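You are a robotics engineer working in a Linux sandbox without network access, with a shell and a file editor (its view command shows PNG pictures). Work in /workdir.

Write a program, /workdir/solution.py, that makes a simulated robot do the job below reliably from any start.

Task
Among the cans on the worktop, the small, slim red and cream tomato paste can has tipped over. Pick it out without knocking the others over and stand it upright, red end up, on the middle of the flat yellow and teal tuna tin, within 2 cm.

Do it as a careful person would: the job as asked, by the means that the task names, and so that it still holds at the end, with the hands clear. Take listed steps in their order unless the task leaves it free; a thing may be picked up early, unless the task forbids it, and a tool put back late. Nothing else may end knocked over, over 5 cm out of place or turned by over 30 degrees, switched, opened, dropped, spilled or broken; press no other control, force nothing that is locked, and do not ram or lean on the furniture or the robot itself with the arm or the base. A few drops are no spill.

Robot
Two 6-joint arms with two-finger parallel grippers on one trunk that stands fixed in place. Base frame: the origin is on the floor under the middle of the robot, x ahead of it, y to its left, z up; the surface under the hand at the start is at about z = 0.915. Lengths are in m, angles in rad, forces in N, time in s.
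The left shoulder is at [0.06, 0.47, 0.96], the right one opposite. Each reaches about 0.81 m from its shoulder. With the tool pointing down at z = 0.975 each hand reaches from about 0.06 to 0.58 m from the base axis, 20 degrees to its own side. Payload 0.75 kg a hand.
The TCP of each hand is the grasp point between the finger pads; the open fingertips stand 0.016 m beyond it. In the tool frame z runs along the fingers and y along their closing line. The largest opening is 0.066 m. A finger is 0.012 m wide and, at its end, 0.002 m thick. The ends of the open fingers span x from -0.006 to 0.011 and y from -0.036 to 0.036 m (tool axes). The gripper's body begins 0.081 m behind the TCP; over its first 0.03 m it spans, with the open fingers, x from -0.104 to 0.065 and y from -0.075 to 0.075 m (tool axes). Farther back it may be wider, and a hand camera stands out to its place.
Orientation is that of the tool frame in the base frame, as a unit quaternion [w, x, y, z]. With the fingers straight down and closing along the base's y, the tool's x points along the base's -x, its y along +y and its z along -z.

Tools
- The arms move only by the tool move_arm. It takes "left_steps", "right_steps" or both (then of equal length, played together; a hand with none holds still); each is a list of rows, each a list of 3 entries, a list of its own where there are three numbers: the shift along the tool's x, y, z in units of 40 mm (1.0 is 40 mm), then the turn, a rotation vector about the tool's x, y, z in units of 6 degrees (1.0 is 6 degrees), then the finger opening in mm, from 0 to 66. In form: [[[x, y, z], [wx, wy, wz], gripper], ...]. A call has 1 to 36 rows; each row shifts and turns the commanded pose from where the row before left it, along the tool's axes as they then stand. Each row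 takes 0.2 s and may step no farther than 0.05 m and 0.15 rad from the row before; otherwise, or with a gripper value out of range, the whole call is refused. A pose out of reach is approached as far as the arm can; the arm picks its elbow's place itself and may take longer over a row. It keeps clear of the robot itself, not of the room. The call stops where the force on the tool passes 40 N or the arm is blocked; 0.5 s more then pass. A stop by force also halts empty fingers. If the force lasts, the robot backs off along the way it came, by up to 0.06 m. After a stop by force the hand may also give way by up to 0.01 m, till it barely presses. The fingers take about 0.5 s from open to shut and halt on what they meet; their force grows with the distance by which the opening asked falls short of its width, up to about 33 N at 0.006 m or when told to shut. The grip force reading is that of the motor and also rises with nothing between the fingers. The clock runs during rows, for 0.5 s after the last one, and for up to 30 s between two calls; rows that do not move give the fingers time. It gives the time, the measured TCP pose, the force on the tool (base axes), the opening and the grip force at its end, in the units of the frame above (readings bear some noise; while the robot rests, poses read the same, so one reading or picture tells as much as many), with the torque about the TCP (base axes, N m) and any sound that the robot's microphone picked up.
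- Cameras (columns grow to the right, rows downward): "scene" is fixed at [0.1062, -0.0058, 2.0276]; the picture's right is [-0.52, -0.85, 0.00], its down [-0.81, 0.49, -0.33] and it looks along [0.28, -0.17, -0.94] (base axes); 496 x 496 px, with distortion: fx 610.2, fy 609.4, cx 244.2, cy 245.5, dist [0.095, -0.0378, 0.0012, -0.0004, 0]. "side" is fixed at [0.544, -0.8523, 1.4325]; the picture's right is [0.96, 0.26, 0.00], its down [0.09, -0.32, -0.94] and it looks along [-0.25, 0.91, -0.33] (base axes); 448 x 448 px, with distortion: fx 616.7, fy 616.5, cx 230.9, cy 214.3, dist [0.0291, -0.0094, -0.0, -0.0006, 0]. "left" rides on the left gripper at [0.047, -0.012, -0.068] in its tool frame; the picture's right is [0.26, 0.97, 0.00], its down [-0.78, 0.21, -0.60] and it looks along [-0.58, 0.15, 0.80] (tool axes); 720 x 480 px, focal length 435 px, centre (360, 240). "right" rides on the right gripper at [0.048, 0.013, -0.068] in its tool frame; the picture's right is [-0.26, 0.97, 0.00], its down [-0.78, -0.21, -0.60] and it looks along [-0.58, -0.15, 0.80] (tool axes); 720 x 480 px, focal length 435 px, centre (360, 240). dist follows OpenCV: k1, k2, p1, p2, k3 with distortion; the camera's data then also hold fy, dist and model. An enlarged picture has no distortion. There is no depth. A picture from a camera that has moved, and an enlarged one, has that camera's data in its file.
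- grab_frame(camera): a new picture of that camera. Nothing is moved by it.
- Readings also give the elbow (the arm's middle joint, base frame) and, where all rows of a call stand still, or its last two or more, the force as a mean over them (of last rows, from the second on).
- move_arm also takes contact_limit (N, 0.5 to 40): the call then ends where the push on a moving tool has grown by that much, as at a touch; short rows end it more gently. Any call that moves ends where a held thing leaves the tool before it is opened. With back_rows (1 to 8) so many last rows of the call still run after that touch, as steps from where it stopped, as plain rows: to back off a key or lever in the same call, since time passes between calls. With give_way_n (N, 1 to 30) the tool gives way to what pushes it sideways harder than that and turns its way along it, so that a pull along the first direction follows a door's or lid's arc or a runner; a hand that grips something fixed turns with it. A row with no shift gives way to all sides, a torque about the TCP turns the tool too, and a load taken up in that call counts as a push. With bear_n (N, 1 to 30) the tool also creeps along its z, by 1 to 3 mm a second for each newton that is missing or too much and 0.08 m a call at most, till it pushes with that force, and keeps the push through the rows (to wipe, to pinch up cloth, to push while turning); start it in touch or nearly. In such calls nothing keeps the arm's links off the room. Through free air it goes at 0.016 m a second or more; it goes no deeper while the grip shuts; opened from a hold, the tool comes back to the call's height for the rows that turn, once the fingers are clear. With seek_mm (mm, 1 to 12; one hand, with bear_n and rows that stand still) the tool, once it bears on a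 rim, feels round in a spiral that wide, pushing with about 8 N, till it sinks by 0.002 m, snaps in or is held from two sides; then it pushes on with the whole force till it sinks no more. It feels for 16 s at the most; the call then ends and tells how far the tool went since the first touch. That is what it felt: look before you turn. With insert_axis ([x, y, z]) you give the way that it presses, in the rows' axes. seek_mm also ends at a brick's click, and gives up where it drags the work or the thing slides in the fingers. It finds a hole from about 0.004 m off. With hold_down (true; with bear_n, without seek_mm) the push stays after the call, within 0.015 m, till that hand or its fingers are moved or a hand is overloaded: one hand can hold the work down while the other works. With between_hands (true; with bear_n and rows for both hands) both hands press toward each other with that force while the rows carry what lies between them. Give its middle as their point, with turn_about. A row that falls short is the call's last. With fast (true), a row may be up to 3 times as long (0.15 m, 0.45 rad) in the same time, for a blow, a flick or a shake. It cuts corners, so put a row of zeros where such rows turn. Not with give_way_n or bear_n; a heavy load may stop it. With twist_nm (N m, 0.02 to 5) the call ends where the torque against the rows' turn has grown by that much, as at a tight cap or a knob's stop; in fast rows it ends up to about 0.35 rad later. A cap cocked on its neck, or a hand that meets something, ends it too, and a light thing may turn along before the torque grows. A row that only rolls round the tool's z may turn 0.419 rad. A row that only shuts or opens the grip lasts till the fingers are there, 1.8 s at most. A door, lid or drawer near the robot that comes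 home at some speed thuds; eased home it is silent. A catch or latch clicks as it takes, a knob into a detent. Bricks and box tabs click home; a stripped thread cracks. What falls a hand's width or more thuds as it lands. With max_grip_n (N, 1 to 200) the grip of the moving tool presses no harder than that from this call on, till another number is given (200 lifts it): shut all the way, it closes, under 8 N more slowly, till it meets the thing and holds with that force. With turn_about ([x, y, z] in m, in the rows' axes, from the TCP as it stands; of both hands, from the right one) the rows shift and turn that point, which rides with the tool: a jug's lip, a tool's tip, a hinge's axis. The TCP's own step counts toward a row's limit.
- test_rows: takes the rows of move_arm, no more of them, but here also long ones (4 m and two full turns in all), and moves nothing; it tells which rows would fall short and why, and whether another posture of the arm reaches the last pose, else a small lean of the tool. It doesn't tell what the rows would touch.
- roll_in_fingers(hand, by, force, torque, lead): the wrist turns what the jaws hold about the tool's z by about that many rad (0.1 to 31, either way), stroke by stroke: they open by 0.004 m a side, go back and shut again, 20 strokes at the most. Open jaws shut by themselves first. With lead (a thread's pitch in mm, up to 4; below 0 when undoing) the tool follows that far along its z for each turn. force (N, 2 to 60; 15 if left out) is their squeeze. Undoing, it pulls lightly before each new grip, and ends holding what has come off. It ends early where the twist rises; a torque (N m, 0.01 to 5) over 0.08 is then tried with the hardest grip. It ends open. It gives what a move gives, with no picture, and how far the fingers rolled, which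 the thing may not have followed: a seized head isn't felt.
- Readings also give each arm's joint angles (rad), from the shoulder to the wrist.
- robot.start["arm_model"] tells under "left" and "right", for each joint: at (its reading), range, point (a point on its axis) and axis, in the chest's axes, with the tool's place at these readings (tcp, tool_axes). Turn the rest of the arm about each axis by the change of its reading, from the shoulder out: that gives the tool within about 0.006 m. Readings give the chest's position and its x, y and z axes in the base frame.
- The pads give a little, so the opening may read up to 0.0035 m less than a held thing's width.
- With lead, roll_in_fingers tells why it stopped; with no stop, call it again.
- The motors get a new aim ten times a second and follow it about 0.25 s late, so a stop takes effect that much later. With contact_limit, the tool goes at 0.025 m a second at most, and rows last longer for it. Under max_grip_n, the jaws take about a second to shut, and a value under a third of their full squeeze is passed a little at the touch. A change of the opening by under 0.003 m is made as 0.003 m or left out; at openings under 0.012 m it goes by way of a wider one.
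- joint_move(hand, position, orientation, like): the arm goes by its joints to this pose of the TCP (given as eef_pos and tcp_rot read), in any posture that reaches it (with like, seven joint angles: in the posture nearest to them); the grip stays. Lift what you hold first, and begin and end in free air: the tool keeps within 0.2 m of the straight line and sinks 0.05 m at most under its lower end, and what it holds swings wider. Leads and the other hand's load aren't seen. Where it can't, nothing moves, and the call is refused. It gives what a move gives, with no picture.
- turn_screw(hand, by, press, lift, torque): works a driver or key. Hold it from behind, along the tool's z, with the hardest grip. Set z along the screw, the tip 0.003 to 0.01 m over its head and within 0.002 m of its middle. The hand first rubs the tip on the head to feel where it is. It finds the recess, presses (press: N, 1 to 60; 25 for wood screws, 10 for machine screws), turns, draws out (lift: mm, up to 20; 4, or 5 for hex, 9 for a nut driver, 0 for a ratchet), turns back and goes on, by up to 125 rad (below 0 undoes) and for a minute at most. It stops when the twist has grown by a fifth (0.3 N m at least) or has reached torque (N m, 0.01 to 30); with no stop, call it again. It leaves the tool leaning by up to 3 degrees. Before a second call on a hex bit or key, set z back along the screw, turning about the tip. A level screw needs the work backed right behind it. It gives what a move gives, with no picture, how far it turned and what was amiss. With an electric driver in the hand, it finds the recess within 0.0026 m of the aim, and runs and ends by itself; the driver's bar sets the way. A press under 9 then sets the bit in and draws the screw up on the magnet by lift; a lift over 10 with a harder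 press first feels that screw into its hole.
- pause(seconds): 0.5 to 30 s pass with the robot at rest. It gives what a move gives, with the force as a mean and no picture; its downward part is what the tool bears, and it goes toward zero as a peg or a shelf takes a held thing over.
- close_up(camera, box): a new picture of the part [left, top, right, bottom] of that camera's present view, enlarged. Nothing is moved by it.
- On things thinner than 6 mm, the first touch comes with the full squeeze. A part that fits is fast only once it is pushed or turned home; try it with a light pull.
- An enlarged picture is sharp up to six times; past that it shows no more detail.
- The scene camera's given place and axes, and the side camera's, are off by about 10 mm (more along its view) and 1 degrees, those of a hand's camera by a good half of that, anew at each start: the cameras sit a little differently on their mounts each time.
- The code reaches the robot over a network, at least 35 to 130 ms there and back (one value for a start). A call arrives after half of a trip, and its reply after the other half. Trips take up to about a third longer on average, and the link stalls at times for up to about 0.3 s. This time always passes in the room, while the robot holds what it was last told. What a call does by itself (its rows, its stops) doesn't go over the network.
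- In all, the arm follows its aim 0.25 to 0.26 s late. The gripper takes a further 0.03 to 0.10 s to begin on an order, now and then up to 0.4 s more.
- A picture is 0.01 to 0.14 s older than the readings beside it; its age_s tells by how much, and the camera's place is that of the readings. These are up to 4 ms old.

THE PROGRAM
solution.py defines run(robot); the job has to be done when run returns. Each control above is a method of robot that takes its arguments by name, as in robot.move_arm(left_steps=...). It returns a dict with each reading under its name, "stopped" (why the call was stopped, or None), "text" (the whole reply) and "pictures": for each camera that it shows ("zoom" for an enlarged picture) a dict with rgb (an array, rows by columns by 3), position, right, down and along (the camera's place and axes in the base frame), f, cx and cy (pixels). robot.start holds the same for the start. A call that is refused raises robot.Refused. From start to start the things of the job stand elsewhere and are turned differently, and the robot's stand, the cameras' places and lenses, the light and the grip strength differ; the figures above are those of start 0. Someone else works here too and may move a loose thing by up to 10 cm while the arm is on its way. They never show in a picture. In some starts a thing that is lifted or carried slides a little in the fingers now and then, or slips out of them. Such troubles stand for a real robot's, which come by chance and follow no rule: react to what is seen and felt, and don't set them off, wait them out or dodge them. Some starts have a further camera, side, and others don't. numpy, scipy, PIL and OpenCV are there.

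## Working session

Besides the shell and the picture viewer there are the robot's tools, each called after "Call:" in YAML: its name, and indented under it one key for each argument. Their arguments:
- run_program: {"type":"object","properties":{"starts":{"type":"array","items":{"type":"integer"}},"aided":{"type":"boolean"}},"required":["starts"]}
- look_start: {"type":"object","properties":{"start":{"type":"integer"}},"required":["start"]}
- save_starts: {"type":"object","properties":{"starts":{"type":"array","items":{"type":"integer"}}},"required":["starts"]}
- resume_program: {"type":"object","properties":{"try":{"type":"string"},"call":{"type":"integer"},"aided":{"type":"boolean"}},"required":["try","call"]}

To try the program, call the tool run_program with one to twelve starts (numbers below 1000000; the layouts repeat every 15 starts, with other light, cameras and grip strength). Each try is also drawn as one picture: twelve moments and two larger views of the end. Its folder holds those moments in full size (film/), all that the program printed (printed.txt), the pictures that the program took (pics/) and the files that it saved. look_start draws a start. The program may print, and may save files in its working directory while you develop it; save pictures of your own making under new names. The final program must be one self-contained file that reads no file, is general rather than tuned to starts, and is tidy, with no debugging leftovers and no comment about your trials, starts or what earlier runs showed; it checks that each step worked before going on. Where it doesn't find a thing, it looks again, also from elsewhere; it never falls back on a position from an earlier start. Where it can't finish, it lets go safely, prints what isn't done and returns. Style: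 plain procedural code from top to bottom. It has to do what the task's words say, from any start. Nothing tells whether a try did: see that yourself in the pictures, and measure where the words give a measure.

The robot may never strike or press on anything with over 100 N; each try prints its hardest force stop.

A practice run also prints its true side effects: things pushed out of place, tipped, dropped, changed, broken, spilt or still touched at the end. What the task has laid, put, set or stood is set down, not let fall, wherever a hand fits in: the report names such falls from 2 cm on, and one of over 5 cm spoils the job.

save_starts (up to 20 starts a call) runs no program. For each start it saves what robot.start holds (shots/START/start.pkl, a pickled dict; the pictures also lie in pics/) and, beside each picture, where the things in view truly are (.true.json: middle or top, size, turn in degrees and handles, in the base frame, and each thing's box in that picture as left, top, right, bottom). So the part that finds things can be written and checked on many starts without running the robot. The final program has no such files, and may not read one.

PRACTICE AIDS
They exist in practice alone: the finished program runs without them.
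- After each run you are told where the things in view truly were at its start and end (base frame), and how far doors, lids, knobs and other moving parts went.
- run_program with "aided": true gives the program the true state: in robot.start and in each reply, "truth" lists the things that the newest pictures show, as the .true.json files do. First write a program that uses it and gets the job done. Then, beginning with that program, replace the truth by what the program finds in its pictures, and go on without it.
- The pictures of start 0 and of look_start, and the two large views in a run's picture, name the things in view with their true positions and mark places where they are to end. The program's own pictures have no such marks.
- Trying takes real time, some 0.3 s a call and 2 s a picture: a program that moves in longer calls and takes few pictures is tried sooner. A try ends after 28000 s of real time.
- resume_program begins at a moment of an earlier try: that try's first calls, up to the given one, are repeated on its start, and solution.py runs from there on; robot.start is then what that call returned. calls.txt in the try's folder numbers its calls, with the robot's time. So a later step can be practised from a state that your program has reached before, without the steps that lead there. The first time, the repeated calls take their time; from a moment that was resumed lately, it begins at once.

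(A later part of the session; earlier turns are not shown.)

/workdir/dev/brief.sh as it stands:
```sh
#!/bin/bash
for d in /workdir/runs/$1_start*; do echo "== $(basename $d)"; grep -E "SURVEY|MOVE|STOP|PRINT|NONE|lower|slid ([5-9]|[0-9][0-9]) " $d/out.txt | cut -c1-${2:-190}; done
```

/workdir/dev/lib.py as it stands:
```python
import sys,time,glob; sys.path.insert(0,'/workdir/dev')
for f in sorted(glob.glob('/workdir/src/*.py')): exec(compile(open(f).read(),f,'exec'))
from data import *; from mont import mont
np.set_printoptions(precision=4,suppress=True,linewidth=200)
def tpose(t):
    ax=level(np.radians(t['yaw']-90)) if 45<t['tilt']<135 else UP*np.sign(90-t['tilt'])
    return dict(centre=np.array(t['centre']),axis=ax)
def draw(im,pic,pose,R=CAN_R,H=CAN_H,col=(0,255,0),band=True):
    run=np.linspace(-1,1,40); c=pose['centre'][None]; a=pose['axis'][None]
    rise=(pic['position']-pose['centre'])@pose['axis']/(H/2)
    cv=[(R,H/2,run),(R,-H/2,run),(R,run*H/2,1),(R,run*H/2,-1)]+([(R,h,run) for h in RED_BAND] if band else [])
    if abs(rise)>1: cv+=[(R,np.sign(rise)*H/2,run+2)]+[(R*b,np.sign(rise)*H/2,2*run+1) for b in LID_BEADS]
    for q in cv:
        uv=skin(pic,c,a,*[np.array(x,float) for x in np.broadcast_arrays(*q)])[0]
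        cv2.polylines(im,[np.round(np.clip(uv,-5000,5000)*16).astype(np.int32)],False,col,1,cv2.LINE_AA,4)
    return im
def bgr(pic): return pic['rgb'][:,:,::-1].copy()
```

```bash
cd /workdir && dev/brief.sh 024 170 | awk '/start43/,/start44/' | head -70; grep -n "near" runs/024_start43/out.txt | tail -22
```

```text
== 024_start43
   0.0 SURVEY [0.432  0.0877 0.942 ] [-1.  0. -0.] tin [ 0.345  -0.1904  0.955 ] off inf TRUE [0.43, 0.106, 0.942] tilt 90 tin [0.345, -0.169, 0.935]
   0.0 MOVE left al 0.018 dp 0.003 end 1 lean 32 from v0 to -24 goal [ 0.375  -0.05    0.9575] lift [-0.0212  0.      0.0645] 0.1s
  31.4 PRINT Starting over: the can is not in the fingers. TRUE [0.472, -0.03, 0.942] tilt 90 tin [0.345, -0.169, 0.935]
  38.9 SURVEY [ 0.4742 -0.0491  0.942 ] [-0.52 -0.85  0.  ] tin [ 0.3452 -0.1904  0.955 ] off inf TRUE [0.472, -0.03, 0.942] tilt 90 tin [0.345, -0.169, 0.935]
  38.9 MOVE right al -0.018 dp -0.0065 end -1 lean -20 from v23 to 0 goal [ 0.4   -0.05   0.942] lift [-0.0197 -0.0041  0.0285] 0.5s
  68.3 STOP stopped in row 3 (right hand): the held thing left the tool; the commanded pose is now the measured one
  68.3 PRINT Starting over: the right arm was stopped: stopped in row 3 (right hand): the held thing left the tool; the commanded pose is now the measured one. TRUE [0.46
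  75.8 SURVEY [ 0.4654 -0.0615  0.942 ] [-0.56 -0.83  0.  ] tin [ 0.3451 -0.1904  0.955 ] off inf TRUE [0.464, -0.042, 0.942] tilt 90 tin [0.345, -0.169, 0.935]
  75.8 MOVE right al 0.008 dp -0.0065 end -1 lean -20 from v23 to 0 goal [ 0.4   -0.05   0.942] lift [-0.0198 -0.0031  0.0285] 0.7s
 119.3 lower True [  0.7  -0.8 -26.6] z [-6, -5, 0, -6, -10, -15, -17, -21, -24, -26, -27, -27, -27] fz [-9, 4, 4, 3, 4, 4, 5, 7, 14, 12, -5] sense [-1  1 -1  1  1 -1] [-
 131.1 SURVEY [ 0.4    -0.0459  0.942 ] [-1.    0.07  0.  ] tin [ 0.3451 -0.1904  0.955 ] off inf TRUE [0.399, -0.027, 0.942] tilt 90 tin [0.345, -0.169, 0.935]
 131.1 MOVE right al 0.008 dp 0.003 end 1 lean 32 from v0 to 16 goal [ 0.4    -0.05    0.9575] lift [-0.0212  0.0014  0.0545] 0.1s
 174.2 lower True [ -1.3   2.2 -25.8] z [5, 3, 0, -3, -7, -12, -17, -20, -23, -25, -25, -25, -26] fz [-2, 5, 4, 4, 4, 4, 4, 6, 7, 10, 2] sense [ 1  1 -1  1 -1 -1] [ 1  1 
 186.3 SURVEY [ 0.4013 -0.0518  0.9575] [0. 0. 1.] tin [ 0.3451 -0.1903  0.955 ] off inf TRUE [0.401, -0.033, 0.957] tilt 0 tin [0.345, -0.169, 0.935]
 186.3 MOVE right al 0.008 dp 0.003 end 1.0 lean 45 from 16 to 16 goal [ 0.3451 -0.1903  0.9975] lift [-0.0272 -0.0077  0.068 ] 0.0s
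 207.6 #78 near NONE
 212.1 held slid 48 [39. -0. 41.] 46 w 0.0528
 213.5 held slid 5 [42.  0. 45.] 45 w 0.0528
 216.6 STOP stopped in row 6 (right hand): the held thing left the tool; the commanded pose is now the measured one
 216.6 PRINT Starting over: the right arm was stopped: stopped in row 6 (right hand): the held thing left the tool; the commanded pose is now the measured one. TRUE [0.45
 223.9 SURVEY [ 0.4531 -0.0988  0.942 ] [ 0.78 -0.63  0.  ] tin [ 0.3451 -0.1904  0.955 ] off inf TRUE [0.452, -0.079, 0.942] tilt 90 tin [0.345, -0.169, 0.935]
 223.9 MOVE right al 0.008 dp 0.003 end 1 lean -15 from v10 to 135 goal [ 0.325 -0.025  0.942] lift [-0.0123  0.0013  0.028 ] 0.2s
 236.0 #92 near NONE
 236.0 #93 near NONE
 236.0 PRINT Starting over: the can is not where it was. TRUE [0.452, -0.079, 0.942] tilt 90 tin [0.345, -0.169, 0.935]
 242.1 SURVEY [ 0.4532 -0.0989  0.942 ] [ 0.78 -0.63  0.  ] tin [ 0.3451 -0.1904  0.955 ] off inf TRUE [0.452, -0.079, 0.942] tilt 90 tin [0.345, -0.169, 0.935]
 242.1 MOVE right al 0.008 dp 0.003 end 1 lean -15 from v10 to 135 goal [ 0.325 -0.025  0.942] lift [-0.0123  0.0013  0.028 ] 0.2s
 254.1 #106 near NONE
 254.1 #107 near NONE
 254.1 PRINT Starting over: the can is not where it was. TRUE [0.452, -0.079, 0.942] tilt 90 tin [0.345, -0.169, 0.935]
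 259.9 SURVEY [ 0.4532 -0.0989  0.942 ] [ 0.78 -0.63  0.  ] tin [ 0.3451 -0.1904  0.955 ] off inf TRUE [0.452, -0.079, 0.942] tilt 90 tin [0.345, -0.169, 0.935]
 259.9 MOVE right al 0.008 dp 0.003 end 1 lean -15 from v10 to 135 goal [ 0.325 -0.025  0.942] lift [-0.0123  0.0013  0.028 ] 0.2s
 286.4 held slid 10 [12.  0.  4.] -1 w 0.0525
 286.4 MOVE right al 0.012252731469962376 dp -0.004074056425990756 end 1 lean -1 from v17 to 180 goal [ 0.35  -0.025  0.942] lift [-0.0123  0.0006  0.028 ] 0.4s
 290.6 held slid 11 [ 5.  1. 11.] 5 w 0.0525
 296.4 #128 near NONE
 302.4 #129 near NONE
 316.9 lower True [ -2.2  -0.2 -35. ] z [-9, 0, 0, -6, -6, -10, -13, -19, -24, -27, -30, -34, -36, -36, -36, -35] fz [1, 1, 5, 6, 4, 4, 4, 4, 4, 7, 12, 14, 15, -6] sense 
 331.1 SURVEY [ 0.342  -0.0358  0.9575] [0. 0. 1.] tin [ 0.3452 -0.1904  0.955 ] off inf TRUE [0.353, -0.005, 0.942] tilt 90 tin [0.345, -0.169, 0.935]
 331.1 MOVE right al 0.008 dp 0.003 end 1.0 lean 45 from 22 to 22 goal [ 0.3452 -0.1904  0.9975] lift [-0.0262 -0.0106  0.068 ] 0.1s
 344.3 #145 near NONE
 344.3 #146 near NONE
 344.3 PRINT Starting over: the can is not where it was. TRUE [0.353, -0.005, 0.942] tilt 90 tin [0.345, -0.169, 0.935]
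 349.9 SURVEY [ 0.3418 -0.0357  0.9575] [0. 0. 1.] tin [ 0.3451 -0.1904  0.955 ] off inf TRUE [0.353, -0.005, 0.942] tilt 90 tin [0.345, -0.169, 0.935]
 349.9 MOVE right al 0.008 dp 0.003 end 1.0 lean 45 from 22 to 22 goal [ 0.3451 -0.1904  0.9975] lift [-0.0262 -0.0106  0.068 ] 0.1s
 373.6 #174 near NONE
 373.6 #175 near NONE
 373.6 PRINT Starting over: the can is not where it was. TRUE [0.353, -0.005, 0.942] tilt 90 tin [0.345, -0.169, 0.935]
 379.2 SURVEY [ 0.3421 -0.036   0.9575] [0. 0. 1.] tin [ 0.3451 -0.1904  0.955 ] off inf TRUE [0.353, -0.005, 0.942] tilt 90 tin [0.345, -0.169, 0.935]
 379.2 MOVE right al 0.008 dp 0.003 end 1.0 lean 45 from 22 to 22 goal [ 0.3451 -0.1904  0.9975] lift [-0.0262 -0.0106  0.068 ] 0.1s
 403.3 #203 near NONE
 403.3 #204 near NONE
 403.3 PRINT Starting over: the can is not where it was. TRUE [0.353, -0.005, 0.942] tilt 90 tin [0.345, -0.169, 0.935]
 408.8 SURVEY [ 0.3418 -0.0359  0.9575] [0. 0. 1.] tin [ 0.3451 -0.1904  0.955 ] off inf TRUE [0.353, -0.005, 0.942] tilt 90 tin [0.345, -0.169, 0.935]
 408.8 MOVE right al 0.008 dp 0.003 end 1.0 lean 45 from 92 to 92 goal [ 0.3451 -0.1904  0.9975] lift [ 0.001  -0.0283  0.068 ] 0.1s
 432.8 #232 near NONE
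 432.8 #233 near NONE
 432.8 PRINT Starting over: the can is not where it was. TRUE [0.353, -0.005, 0.942] tilt 90 tin [0.345, -0.169, 0.935]
 438.4 SURVEY [ 0.3501 -0.0395  0.9575] [0. 0. 1.] tin [ 0.3452 -0.1904  0.955 ] off inf TRUE [0.353, -0.005, 0.942] tilt 90 tin [0.345, -0.169, 0.935]
 438.4 MOVE right al 0.008 dp 0.003 end 1.0 lean 45 from 91 to 91 goal [ 0.3452 -0.1904  0.9975] lift [ 0.0005 -0.0283  0.068 ] 0.1s
 463.7 #261 near NONE
 463.7 #262 near NONE
 463.7 PRINT Starting over: the can is not where it was. TRUE [0.353, -0.005, 0.942] tilt 90 tin [0.345, -0.169, 0.935]
 469.4 SURVEY [ 0.3419 -0.0358  0.9575] [0. 0. 1.] tin [ 0.3451 -0.1905  0.955 ] off inf TRUE [0.353, -0.005, 0.942] tilt 90 tin [0.345, -0.169, 0.935]
 469.4 MOVE right al 0.008 dp 0.003 end 1.0 lean 45 from 92 to 92 goal [ 0.3451 -0.1905  0.9975] lift [ 0.001  -0.0283  0.068 ] 0.1s
 495.3 #290 near NONE
 495.3 #291 near NONE
 495.3 PRINT Starting over: the can is not where it was. TRUE [0.353, -0.005, 0.942] tilt 90 tin [0.345, -0.169, 0.935]
 500.9 SURVEY [ 0.3418 -0.0359  0.9575] [0. 0. 1.] tin [ 0.3452 -0.1904  0.955 ] off inf TRUE [0.353, -0.005, 0.942] tilt 90 tin [0.345, -0.169, 0.935]
164: 286.4 #126 near 1.86 [ 0.437  -0.0729  0.9539] [ 0.76 -0.6   0.23] d [-1  3 -9]
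168: 290.6 #127 near 1.80 [ 0.4352 -0.076   0.985 ] [ 0.74 -0.59  0.34] d [ 9 -4 -5]
171: 296.4 #128 near NONE
174: 302.4 #129 near NONE
178: 316.9 #130 near 1.70 [ 0.3465 -0.0038  0.9346] [-0.99 -0.03  0.11] d [-1  0  0]
181: 324.0 #131 near 1.67 [ 0.3584 -0.0062  0.9419] [-1.    0.01  0.03] d [ 9 -3 -2]
195: 344.3 #145 near NONE
196: 344.3 #146 near NONE
223: 373.6 #174 near NONE
224: 373.6 #175 near NONE
251: 403.3 #203 near NONE
252: 403.3 #204 near NONE
279: 432.8 #232 near NONE
280: 432.8 #233 near NONE
307: 463.7 #261 near NONE
308: 463.7 #262 near NONE
335: 495.3 #290 near NONE
336: 495.3 #291 near NONE
363: 526.2 #319 near NONE
364: 526.2 #320 near NONE
391: 557.3 #348 near NONE
392: 557.3 #349 near NONE
```

View /workdir/runs/024_start43/film.png

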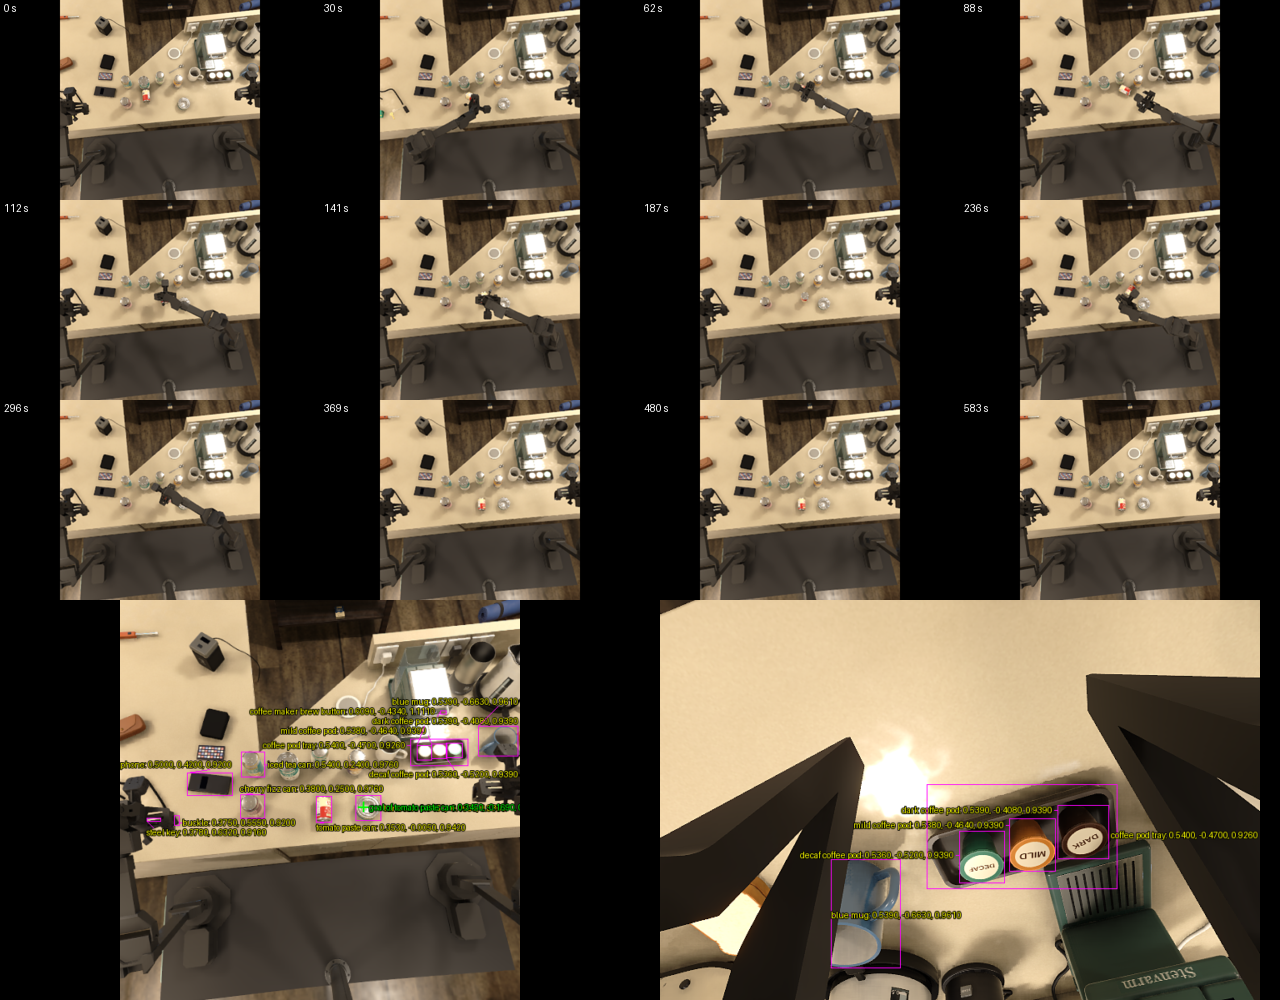

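```bash
cd /workdir && sed -n 95,225p runs/024_start43/out.txt | cut -c1-150; cat dev/show.py
```

```text
 181.5 #67 near 1.64 [ 0.4037 -0.0263  0.9613] [-0.07  0.02  1.  ] d [3 3 1]
 186.3 #69 can 1.09 [ 0.3944 -0.05    0.9813] [-0.02  0.01  1.  ] d [-6  2 24]
 186.3 #70 tin 1.04 [ 0.3459 -0.191   0.9302] [ 0.02 -0.01  1.  ] d [ 2 -3 -5]
 186.3 SURVEY [ 0.4013 -0.0518  0.9575] [0. 0. 1.] tin [ 0.3451 -0.1903  0.955 ] off inf TRUE [0.401, -0.033, 0.957] tilt 0 tin [0.345, -0.169, 0.935]
 186.3 MOVE right al 0.008 dp 0.003 end 1.0 lean 45 from 16 to 16 goal [ 0.3451 -0.1903  0.9975] lift [-0.0272 -0.0077  0.068 ] 0.0s
 192.8 #72 near 1.71 [ 0.4023 -0.0283  0.9598] [-0.07  0.01  1.  ] d [ 1 24  2]
 195.4 #73 near 1.69 [ 0.4027 -0.0287  0.9604] [-0.06  0.02  1.  ] d [0 0 1]
 197.5 #74 near 1.59 [ 0.4028 -0.0279  0.9584] [0.01 0.04 1.  ] d [ 0  1 -2]
 199.4 #75 near 1.72 [ 0.4018 -0.0284  0.9587] [-0.01  0.04  1.  ] d [-1 -1  0]
 204.6 #76 near 1.77 [ 0.4003 -0.0275  0.9595] [-0.02  0.03  1.  ] d [ 0  0 -1]
 204.6 #76 inhand 1.77 [ 0.4003 -0.0275  0.9595] [-0.02  0.03  1.  ] d [ 0  0 -1]
 204.6 held slid 1 [ 8. -0.  4.] 45 w 0.0525
 207.6 #78 near NONE
 207.6 #78 inhand 1.07 [ 0.376  -0.0368  0.9764] [-0.03  0.05  1.  ] d [  4  -1 -48]
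 212.1 held slid 48 [39. -0. 41.] 46 w 0.0528
 213.5 #79 near 1.85 [ 0.3741 -0.0356  1.0173] [0.01 0.04 1.  ] d [ 0  0 -5]
 213.5 #79 inhand 1.85 [ 0.3741 -0.0356  1.0173] [0.01 0.04 1.  ] d [ 0  0 -5]
 213.5 held slid 5 [42.  0. 45.] 45 w 0.0528
 216.6 STOP stopped in row 6 (right hand): the held thing left the tool; the commanded pose is now the measured one
 216.6 PRINT Starting over: the right arm was stopped: stopped in row 6 (right hand): the held thing left the tool; the commanded pose is now the meas
 223.9 #81 can 1.31 [ 0.4504 -0.0979  0.9505] [ 0.78 -0.63  0.02] d [-6 -2  8]
 223.9 #82 can 0.74 [ 0.4898 -0.1225  0.9151] [-0.67 -0.74 -0.06] d [ 10  -2 -27]
 223.9 #83 can 0.56 [ 0.3219 -0.1665  1.021 ] [-0.  0.  1.] d [-2  6 64]
 223.9 #84 can 0.51 [ 0.5203 -0.1665  0.9706] [-0. -0.  1.] d [-8  5 13]
 223.9 #85 can 0.30 [ 0.5409 -0.2806  0.9903] [ 0.02 -0.01  1.  ] d [-11   7  33]
 223.9 #86 can 0.39 [ 0.5267 -0.4147  0.9627] [-0.03  0.    1.  ] d [7 1 5]
 223.9 #87 can 0.53 [0.3698 0.2257 1.0006] [0.02 0.01 1.  ] d [-10  -6  43]
 223.9 #88 can 0.46 [ 0.5588 -0.029   0.981 ] [-0.  0.  1.] d [-9  7 23]
 223.9 #89 can 0.62 [0.4929 0.087  1.0477] [ 0.01  0.   -1.  ] d [-39 -13  90]
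 223.9 #90 tin 1.05 [ 0.3461 -0.1913  0.9291] [ 0.02 -0.02  1.  ] d [ 2 -3 -6]
 223.9 SURVEY [ 0.4531 -0.0988  0.942 ] [ 0.78 -0.63  0.  ] tin [ 0.3451 -0.1904  0.955 ] off inf TRUE [0.452, -0.079, 0.942] tilt 90 tin [0.345, -0.1
 223.9 MOVE right al 0.008 dp 0.003 end 1 lean -15 from v10 to 135 goal [ 0.325 -0.025  0.942] lift [-0.0123  0.0013  0.028 ] 0.2s
 236.0 #92 near NONE
 236.0 #93 near NONE
 236.0 PRINT Starting over: the can is not where it was. TRUE [0.452, -0.079, 0.942] tilt 90 tin [0.345, -0.169, 0.935]
 242.1 #95 can 1.31 [ 0.4503 -0.0978  0.9508] [ 0.78 -0.63  0.02] d [-6 -2  9]
 242.1 #96 can 0.74 [ 0.4881 -0.1222  0.9191] [-0.69 -0.72 -0.06] d [  8  -2 -23]
 242.1 #97 can 0.56 [ 0.3223 -0.167   1.0185] [0. 0. 1.] d [-2  5 61]
 242.1 #98 can 0.51 [ 0.5213 -0.167   0.9681] [ 0. -0.  1.] d [-7  5 11]
 242.1 #99 can 0.31 [ 0.546  -0.2865  0.9755] [-0.02  0.01 -1.  ] d [-6  1 18]
 242.1 #100 can 0.39 [ 0.5232 -0.4109  0.9702] [ 0.02  0.01 -1.  ] d [ 3  5 13]
 242.1 #101 can 0.53 [0.3706 0.2265 0.9964] [0.02 0.01 1.  ] d [-9 -5 39]
 242.1 #102 can 0.46 [ 0.5591 -0.0291  0.9804] [0.   0.01 1.  ] d [-9  7 23]
 242.1 #103 can 0.63 [0.4936 0.0871 1.0461] [ 0.01  0.   -1.  ] d [-38 -13  89]
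 242.1 #104 tin 1.05 [ 0.3458 -0.191   0.9305] [ 0.02 -0.01  1.  ] d [ 2 -3 -5]
 242.1 SURVEY [ 0.4532 -0.0989  0.942 ] [ 0.78 -0.63  0.  ] tin [ 0.3451 -0.1904  0.955 ] off inf TRUE [0.452, -0.079, 0.942] tilt 90 tin [0.345, -0.1
 242.1 MOVE right al 0.008 dp 0.003 end 1 lean -15 from v10 to 135 goal [ 0.325 -0.025  0.942] lift [-0.0123  0.0013  0.028 ] 0.2s
 254.1 #106 near NONE
 254.1 #107 near NONE
 254.1 PRINT Starting over: the can is not where it was. TRUE [0.452, -0.079, 0.942] tilt 90 tin [0.345, -0.169, 0.935]
 259.9 #109 can 1.30 [ 0.4506 -0.0979  0.9499] [ 0.78 -0.63  0.02] d [-5 -2  8]
 259.9 #110 can 0.76 [ 0.4897 -0.1227  0.9153] [-0.68 -0.73 -0.07] d [ 10  -3 -27]
 259.9 #111 can 0.57 [ 0.3223 -0.1668  1.0194] [-0. -0.  1.] d [-2  5 62]
 259.9 #112 can 0.50 [ 0.5207 -0.1665  0.9701] [-0.   -0.01  1.  ] d [-7  5 13]
 259.9 #113 can 0.31 [ 0.546  -0.2863  0.976 ] [-0.02  0.01 -1.  ] d [-6  2 18]
 259.9 #114 can 0.41 [ 0.53   -0.4189  0.9529] [-0.02  0.01  1.  ] d [14 -3 -5]
 259.9 #115 can 0.53 [0.3709 0.2266 0.9939] [-0.02 -0.01 -1.  ] d [-9 -5 36]
 259.9 #116 can 0.46 [ 0.5574 -0.0288  0.9846] [-0. -0.  1.] d [-11   7  27]
 259.9 #117 can 0.63 [0.4931 0.087  1.0472] [ 0.  0. -1.] d [-39 -13  90]
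 259.9 #118 tin 1.05 [ 0.346  -0.1911  0.9299] [ 0.02 -0.01  1.  ] d [ 2 -3 -5]
 259.9 SURVEY [ 0.4532 -0.0989  0.942 ] [ 0.78 -0.63  0.  ] tin [ 0.3451 -0.1904  0.955 ] off inf TRUE [0.452, -0.079, 0.942] tilt 90 tin [0.345, -0.1
 259.9 MOVE right al 0.008 dp 0.003 end 1 lean -15 from v10 to 135 goal [ 0.325 -0.025  0.942] lift [-0.0123  0.0013  0.028 ] 0.2s
 271.8 #120 near 1.63 [ 0.4541 -0.0754  0.9468] [ 0.81 -0.58 -0.01] d [ 1 23  5]
 274.2 #121 near 1.59 [ 0.4542 -0.0762  0.946 ] [ 0.81 -0.59 -0.01] d [ 0 -1 -1]
 276.4 #122 near 1.50 [ 0.4532 -0.0768  0.9445] [ 0.81 -0.59  0.  ] d [-1 -1 -1]
 280.1 #123 near 1.52 [ 0.4528 -0.077   0.9442] [ 0.81 -0.59  0.  ] d [0 0 0]
 283.6 #124 near 1.79 [ 0.4525 -0.0777  0.9428] [ 0.81 -0.59  0.01] d [0 0 0]
 283.6 #124 inhand 1.79 [ 0.4525 -0.0777  0.9428] [ 0.81 -0.59  0.01] d [0 0 0]
 283.6 held slid 1 [ 8.  0. -5.] -14 w 0.0502
 286.4 #126 near 1.86 [ 0.437  -0.0729  0.9539] [ 0.76 -0.6   0.23] d [-1  3 -9]
 286.4 #126 inhand 1.52 [ 0.4371 -0.0728  0.9536] [ 0.77 -0.6   0.23] d [-1  3 -9]
 286.4 held slid 10 [12.  0.  4.] -1 w 0.0525
 286.4 MOVE right al 0.012252731469962376 dp -0.004074056425990756 end 1 lean -1 from v17 to 180 goal [ 0.35  -0.025  0.942] lift [-0.0123  0.0006  0.
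 290.6 #127 near 1.80 [ 0.4352 -0.076   0.985 ] [ 0.74 -0.59  0.34] d [ 9 -4 -5]
 290.6 #127 inhand 1.80 [ 0.4352 -0.076   0.985 ] [ 0.74 -0.59  0.34] d [ 9 -4 -5]
 290.6 held slid 11 [ 5.  1. 11.] 5 w 0.0525
 296.4 #128 near NONE
 296.4 #128 inhand 1.48 [ 0.3848 -0.0546  1.    ] [0.51 0.86 0.09] d [-1 -1  1]
 296.4 held slid 2 [ 6.  2. 11.] 5 w 0.0516
 302.4 #129 near NONE
 302.4 #129 inhand 1.53 [ 0.3501 -0.0039  0.9929] [-1.   -0.01  0.  ] d [-1 -1  0]
 302.4 held slid 2 [ 5.  3. 11.] 6 w 0.0516
 316.9 lower True [ -2.2  -0.2 -35. ] z [-9, 0, 0, -6, -6, -10, -13, -19, -24, -27, -30, -34, -36, -36, -36, -35] fz [1, 1, 5, 6, 4, 4, 4, 4, 4, 7, 12
 316.9 #130 near 1.70 [ 0.3465 -0.0038  0.9346] [-0.99 -0.03  0.11] d [-1  0  0]
 316.9 #130 inhand 1.70 [ 0.3465 -0.0038  0.9346] [-0.99 -0.03  0.11] d [-1  0  0]
 316.9 held slid 1 [ 4.  3. 10.] 12 w 0.0516
 324.0 #131 near 1.67 [ 0.3584 -0.0062  0.9419] [-1.    0.01  0.03] d [ 9 -3 -2]
 331.1 #133 can 0.99 [ 0.3583 -0.0134  0.8511] [-0.05 -1.   -0.02] d [ 22   3 -91]
 331.1 #134 can 0.96 [ 0.3705 -0.0144  0.8436] [-0.09 -1.   -0.02] d [  2  26 -98]
 331.1 #135 can 0.51 [ 0.345  -0.0077  0.9559] [-0. -0.  1.] d [ 1 -8 -2]
 331.1 #136 can 0.58 [ 0.3466 -0.0369  0.9376] [-0.03  0.    1.  ] d [  7  -1 -20]
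 331.1 #137 can 0.56 [ 0.3247 -0.1685  1.0101] [0.01 0.   1.  ] d [ 1  4 53]
 331.1 #138 can 0.50 [ 0.5207 -0.1662  0.9708] [-0.01 -0.01  1.  ] d [-3  6 13]
 331.1 #139 can 0.31 [ 0.5459 -0.2863  0.9762] [-0.02  0.01 -1.  ] d [-6  6 19]
 331.1 #140 can 0.52 [0.3733 0.2279 0.9847] [-0.02 -0.02 -1.  ] d [-7 -4 27]
 331.1 #141 can 0.39 [ 0.5266 -0.416   0.9618] [ 0.02 -0.02 -1.  ] d [7 0 4]
 331.1 #142 can 0.45 [ 0.5508 -0.0287  0.9997] [-0.01 -0.01  1.  ] d [-21   7  42]
 331.1 #143 tin 1.05 [ 0.3459 -0.1911  0.93  ] [ 0.02 -0.02  1.  ] d [ 2 -3 -5]
 331.1 SURVEY [ 0.342  -0.0358  0.9575] [0. 0. 1.] tin [ 0.3452 -0.1904  0.955 ] off inf TRUE [0.353, -0.005, 0.942] tilt 90 tin [0.345, -0.169, 0.935
 331.1 MOVE right al 0.008 dp 0.003 end 1.0 lean 45 from 22 to 22 goal [ 0.3452 -0.1904  0.9975] lift [-0.0262 -0.0106  0.068 ] 0.1s
 344.3 #145 near NONE
 344.3 #146 near NONE
 344.3 PRINT Starting over: the can is not where it was. TRUE [0.353, -0.005, 0.942] tilt 90 tin [0.345, -0.169, 0.935]
 349.9 #148 can 0.98 [ 0.3587 -0.013   0.8516] [-0.07 -1.   -0.03] d [ 23   3 -90]
 349.9 #149 can 0.94 [ 0.3696 -0.0142  0.8482] [-0.1  -0.99 -0.02] d [  2  26 -94]
 349.9 #150 can 0.50 [ 0.5204 -0.1658  0.9715] [-0.01 -0.01  1.  ] d [-4  6 14]
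 349.9 #151 can 0.57 [ 0.3241 -0.1682  1.0121] [0.02 0.   1.  ] d [ 0  4 55]
 349.9 #152 can 0.32 [ 0.5464 -0.2866  0.9742] [ 0.01 -0.01  1.  ] d [-6  1 17]
 349.9 #153 can 0.53 [0.3741 0.2284 0.9823] [-0.02 -0.02 -1.  ] d [-6 -4 25]
 349.9 #154 can 0.39 [ 0.5269 -0.415   0.962 ] [-0.03  0.    1.  ] d [7 1 4]
 349.9 #155 can 0.45 [ 0.5561 -0.029   0.9869] [-0.  0.  1.] d [-16   7  29]
 349.9 #156 can 0.53 [ 0.3449 -0.0075  0.9563] [-0.01 -0.    1.  ] d [ 1 -8 -1]
 349.9 #157 tin 1.03 [ 0.3451 -0.1901  0.9317] [ 0.01 -0.01  1.  ] d [ 1 -2 -3]
 349.9 #159 can 1.48 [ 0.3456 -0.007   0.9425] [-1.    0.07  0.  ] d [ 2 -3  1]
 349.9 #160 tin 1.06 [ 0.3373 -0.1746  0.9366] [0.01 0.01 1.  ] d [ 1 -3  2]
 349.9 #162 can 0.99 [ 0.3603 -0.0137  0.8434] [-0.06 -1.   -0.01] d [ 24   2 -99]
 349.9 #163 can 0.97 [ 0.3723 -0.0148  0.8358] [-0.09 -1.   -0.02] d [   4   25 -106]
 349.9 #164 can 0.52 [ 0.3436 -0.0072  0.9614] [-0.01 -0.    1.  ] d [ 0 -7  4]
 349.9 #165 can 0.57 [ 0.3472 -0.0371  0.9341] [-0.03  0.    1.  ] d [  7  -1 -23]
 349.9 #166 can 0.50 [ 0.5209 -0.1664  0.9699] [-0.   -0.01  1.  ] d [-3  6 12]
 349.9 #167 can 0.56 [ 0.3251 -0.1684  1.009 ] [ 0.01 -0.01  1.  ] d [ 1  4 51]
 349.9 #168 can 0.34 [ 0.5438 -0.2837  0.9825] [ 0.02 -0.02  1.  ] d [-8  4 25]
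 349.9 #169 can 0.54 [0.3706 0.2262 0.9974] [0.02 0.01 1.  ] d [-9 -6 40]
 349.9 #170 can 0.39 [ 0.524  -0.4115  0.9685] [-0.03 -0.    1.  ] d [ 4  4 11]
 349.9 #171 can 0.45 [ 0.5552 -0.0289  0.9888] [-0.  0.  1.] d [-17   7  31]
 349.9 #172 tin 1.05 [ 0.3461 -0.1912  0.9291] [ 0.02 -0.01  1.  ] d [ 2 -3 -6]
 349.9 SURVEY [ 0.3418 -0.0357  0.9575] [0. 0. 1.] tin [ 0.3451 -0.1904  0.955 ] off inf TRUE [0.353, -0.005, 0.942] tilt 90 tin [0.345, -0.169, 0.935
 349.9 MOVE right al 0.008 dp 0.003 end 1.0 lean 45 from 22 to 22 goal [ 0.3451 -0.1904  0.9975] lift [-0.0262 -0.0106  0.068 ] 0.1s
 373.6 #174 near NONE
 373.6 #175 near NONE
 373.6 PRINT Starting over: the can is not where it was. TRUE [0.353, -0.005, 0.942] tilt 90 tin [0.345, -0.169, 0.935]
exec(open('/workdir/dev/lib.py').read())
import pickle
d=sys.argv[1]; L=pickle.load(open(f'/workdir/runs/{d}/log.pkl','rb')); ims=[];lab=[]
for i in map(int,sys.argv[2].split(',')):
    e=L[i]; im=bgr(e['pic'])
    for f in e['fits']:
        cam=dict(f['cam'])
        if f['pose'] is None: draw(im,cam,f['guess'],col=(0,0,255))
        elif f['kind']=='tin': draw(im,cam,f['pose'],TIN_R,TIN_H,band=False)
        else: draw(im,cam,f['pose'])
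    if len(sys.argv)>3 and e['tag']=='scene' and not e['fits']:
        top,th=worktop_masks(e['pic'],worktop_tone(L[0]['pic']))
        for m,c in((top,(255,0,0)),(th,(0,255,0))): cv2.drawContours(im,cv2.findContours(m,cv2.RETR_LIST,cv2.CHAIN_APPROX_NONE)[0],-1,c,1)
    if im.shape[0]!=im.shape[1]: im=cv2.copyMakeBorder(im,0,im.shape[1]-im.shape[0],0,0,cv2.BORDER_CONSTANT)
    ims.append(im); lab.append(f"#{i} {e['t']:.1f}")
mont(ims,min(4,len(ims)),490,'pics/m.png',lab)
```

```bash
cd /workdir && python3 dev/show.py 024_start43 133,134,135,136,78,92,93,128
```

```text
(no output)
```

View /workdir/pics/m.png

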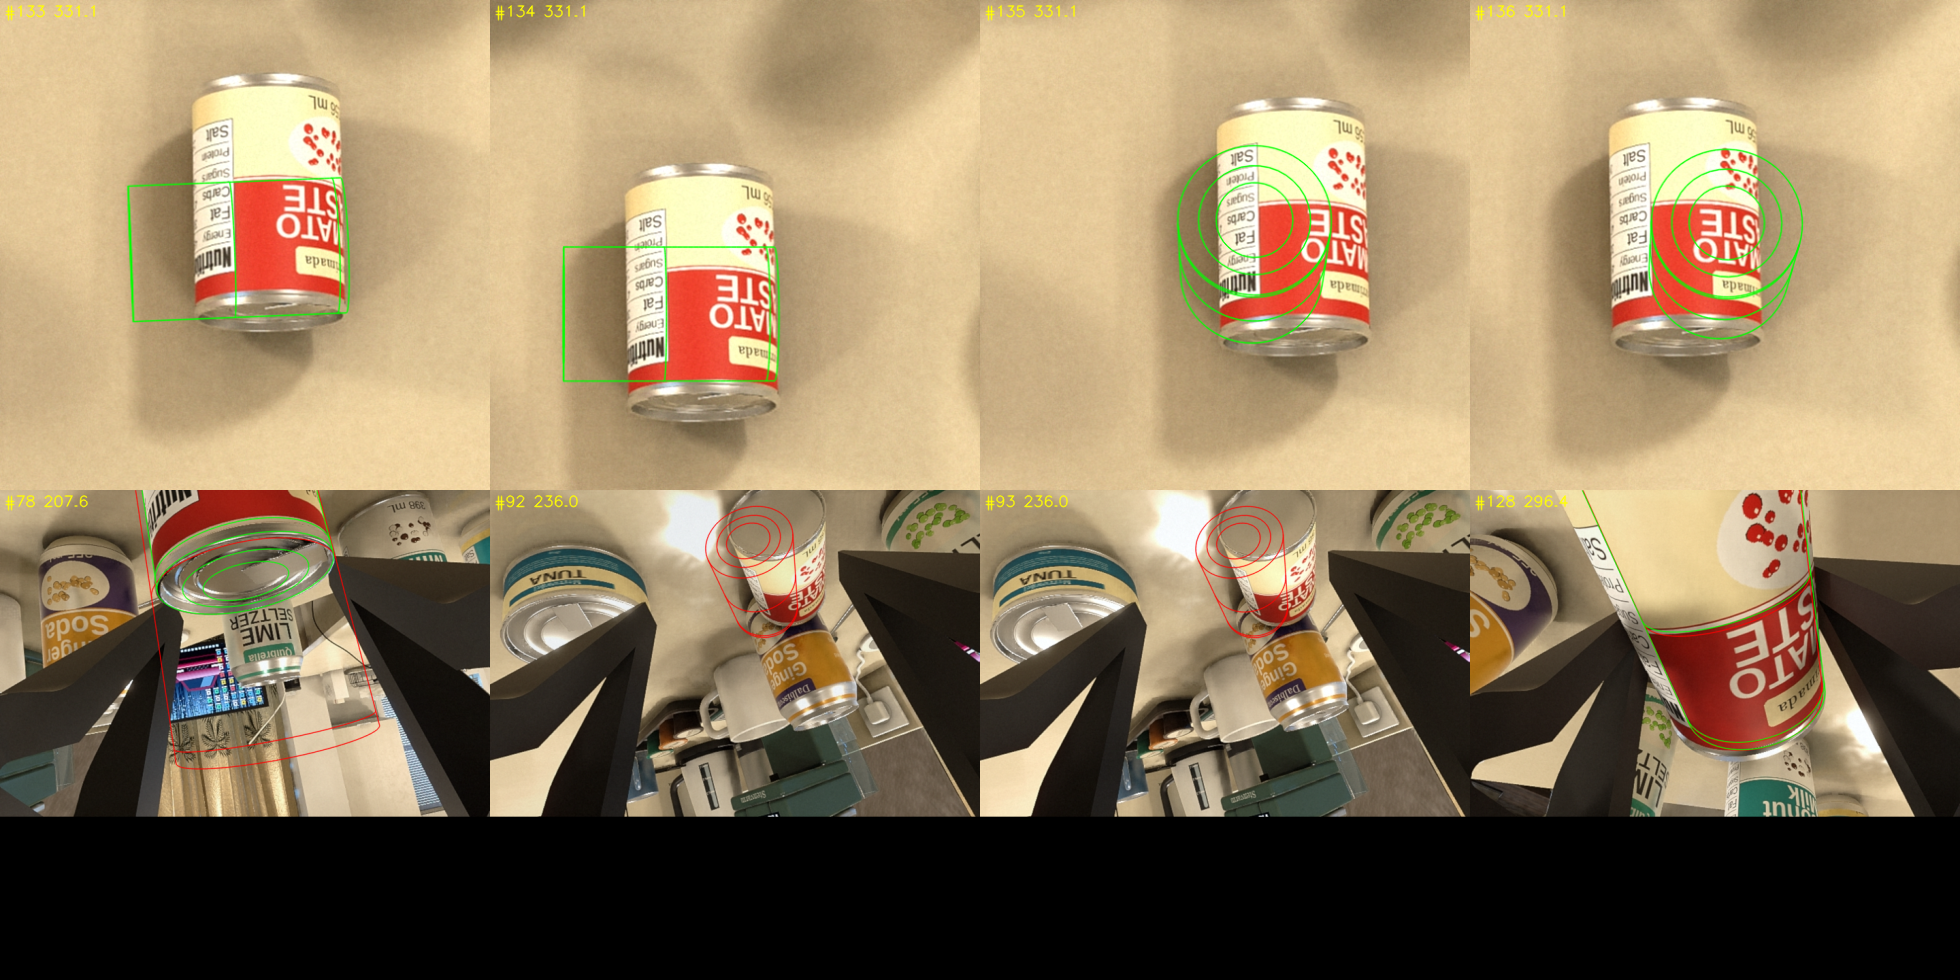

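```bash
cd /workdir && ls dev runs | head -150 | tr '\n' ' '; cat dev/data.py; cat dev/scatter.py
```

```text
dev: an1.py an2.py brief.sh data.py errs.py ex1.py ex2.py ex3.py ex_head.py fing.pkl fing.py fing2.pkl fing2.py handlook.py held.pkl kin.py lib.py loosen.py mk_rand.py mont.py mounts.pkl only_survey.py ov.py pick.py scatter.py shift_tin.py show.py showlog.py sub.py t_cand.py t_cover.py t_fit.py t_hand.py t_held.py t_held2.py t_maps.py t_mask.py t_mirror.py t_mount.py t_pivot.py t_plan.py t_rand.py t_row.py t_row2.py t_scan.py t_vac.py truthworld.py two.sh v1.py v2.py v3.py v4.py v5.py v6.py v_row.py wrap.py  runs: 002_start1 003_start1 004_start0 005_start0 006_start0 007_start1 008_start0 008_start10 008_start11 008_start14 008_start2 008_start3 008_start4 008_start5 008_start6 008_start9 010_start12 010_start15 010_start19 010_start22 010_start24 010_start26 010_start27 010_start29 011_start1 011_start2 012_start0 012_start2 012_start3 012_start5 012_start9 013_start0 014_start0 015_start10 015_start11 015_start12 015_start13 015_start14 015_start4 015_start6 015_start7 015_start8 016_start12 016_start21 016_start25 017_start16 017_start19 017_start23 017_start28 018_start17 018_start26 019_start17 019_start26 019_start30 020_start26 021_start17 021_start20 021_start33 021_start38 021_start4 021_start6 022_start1 022_start4 022_start9 023_start13 023_start2 023_start8 024_start40 024_start41 024_start42 024_start43 024_start44 024_start45 import pickle,glob,json,numpy as np,cv2
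def logs(pat='runs/00[78]_start*'):
    out=[]
    for d in sorted(glob.glob('/workdir/'+pat)):
        try: L=pickle.load(open(d+'/log.pkl','rb'))
        except FileNotFoundError: continue
        for e in L: e['start']=int(d.split('start')[-1]); e['run']=d; out.append(e)
    return out
def fake_zoom(pic,P,half):
    d=np.array(P)-pic['position']; z=d@pic['along']; n=496
    u=pic['cx']+pic['f']*d@pic['right']/z; v=pic['cy']+pic['f']*d@pic['down']/z
    w=min(pic['f']*half/z,n/2); u=np.clip(u,w,n-w); v=np.clip(v,w,n-w); k=n/2/w
    new=dict(pic); new['f']=pic['f']*k; new['cx']=(pic['cx']-(u-w))*k; new['cy']=(pic['cy']-(v-w))*k
    K=np.array([[pic['f'],0,pic['cx']-.5],[0,pic['fy'],pic['cy']-.5],[0,0,1]]); K2=np.array([[new['f'],0,new['cx']-.5],[0,new['f'],new['cy']-.5],[0,0,1]])
    m=cv2.initUndistortRectifyMap(K,pic['dist'],None,K2,(n,n),cv2.CV_32FC1); new['rgb']=cv2.remap(pic['rgb'],m[0],m[1],cv2.INTER_CUBIC,borderMode=cv2.BORDER_REPLICATE)
    for k in('dist','fy','model'): new.pop(k)
    return new
def shots(rng=range(40)):
    out=[]
    for i in rng:
        s=pickle.load(open(f'/workdir/shots/{i}/start.pkl','rb'))
        T=json.load(open(glob.glob(f'/workdir/shots/{i}/pics/*scene.true.json')[0]))
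        T=[v for v in T.values() if isinstance(v,list) and v and isinstance(v[0],dict)][0]
        out.append(dict(tag='0survey',start=i,s=s,pic=fake_zoom(s['pictures']['scene'],[0.42,-0.03,0.94],0.40),truth={t['name']:t for t in T}))
    return out


# ======== dev: scatter the can, then recover
ATTEMPTS=30
_cm=choose_move; _oc=off_centre; _k=[0,True]; _rs=np.random.default_rng(); _K=4
def off_centre(w): return np.inf if _k[0]<_K else _oc(w)
def _scatter(w):
    now=w['can']; fall=None
    for _ in range(400):
        c=np.array([_rs.uniform(0.3,0.55),_rs.uniform(-0.25,0.2),0]); st=_rs.random()<0.35
        ax=UP if st else level(_rs.uniform(0,7)); c[2]=TABLE+half_height(ax); pts=c+np.outer([-1,0,1],ax*[1,1,0])*0.03
        if not(lookup(w['to_things'],pts).min()>0.04 and lookup(w['to_edge'],c)>0.09 and np.linalg.norm((pts-w['tin'])[:,:2],axis=1).min()>TIN_R+0.04): continue
        g=dict(centre=c,axis=ax,on_tin=False)
        hard=not any(way_in(w,g,x,0.007) for x in handy_grasps(g,True)+handy_grasps(g,False))
        if fall and not hard: continue
        m=plan_move(w,g,now,(all_grasps,0.007,(0.028,0.045,0.065,0.10,0.16)),{})
        if not m: continue
        m=dict(m,can=now,goal=g,grasp=m['release'],release=m['grasp'],entry=m['leave'],leave=m['entry'],across=m['across'][::-1],hard=hard)
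        if hard or _rs.random()<0.3: return m
        fall=m
    return fall
def choose_move(w):
    if _k[0]<_K and not _k[1]:
        m=_scatter(w)
        if m:
            _k[0]+=1; _k[1]=True; g=m['grasp']
            say('PRINT scatter',m['hand'],m['goal']['centre'].round(3),m['goal']['axis'].round(2),'hard' if m['hard'] else '','lean %.0f along %.3f'%(np.degrees(g['lean']),g['along'])); return m
    _k[1]=False
    return _cm(w)
```

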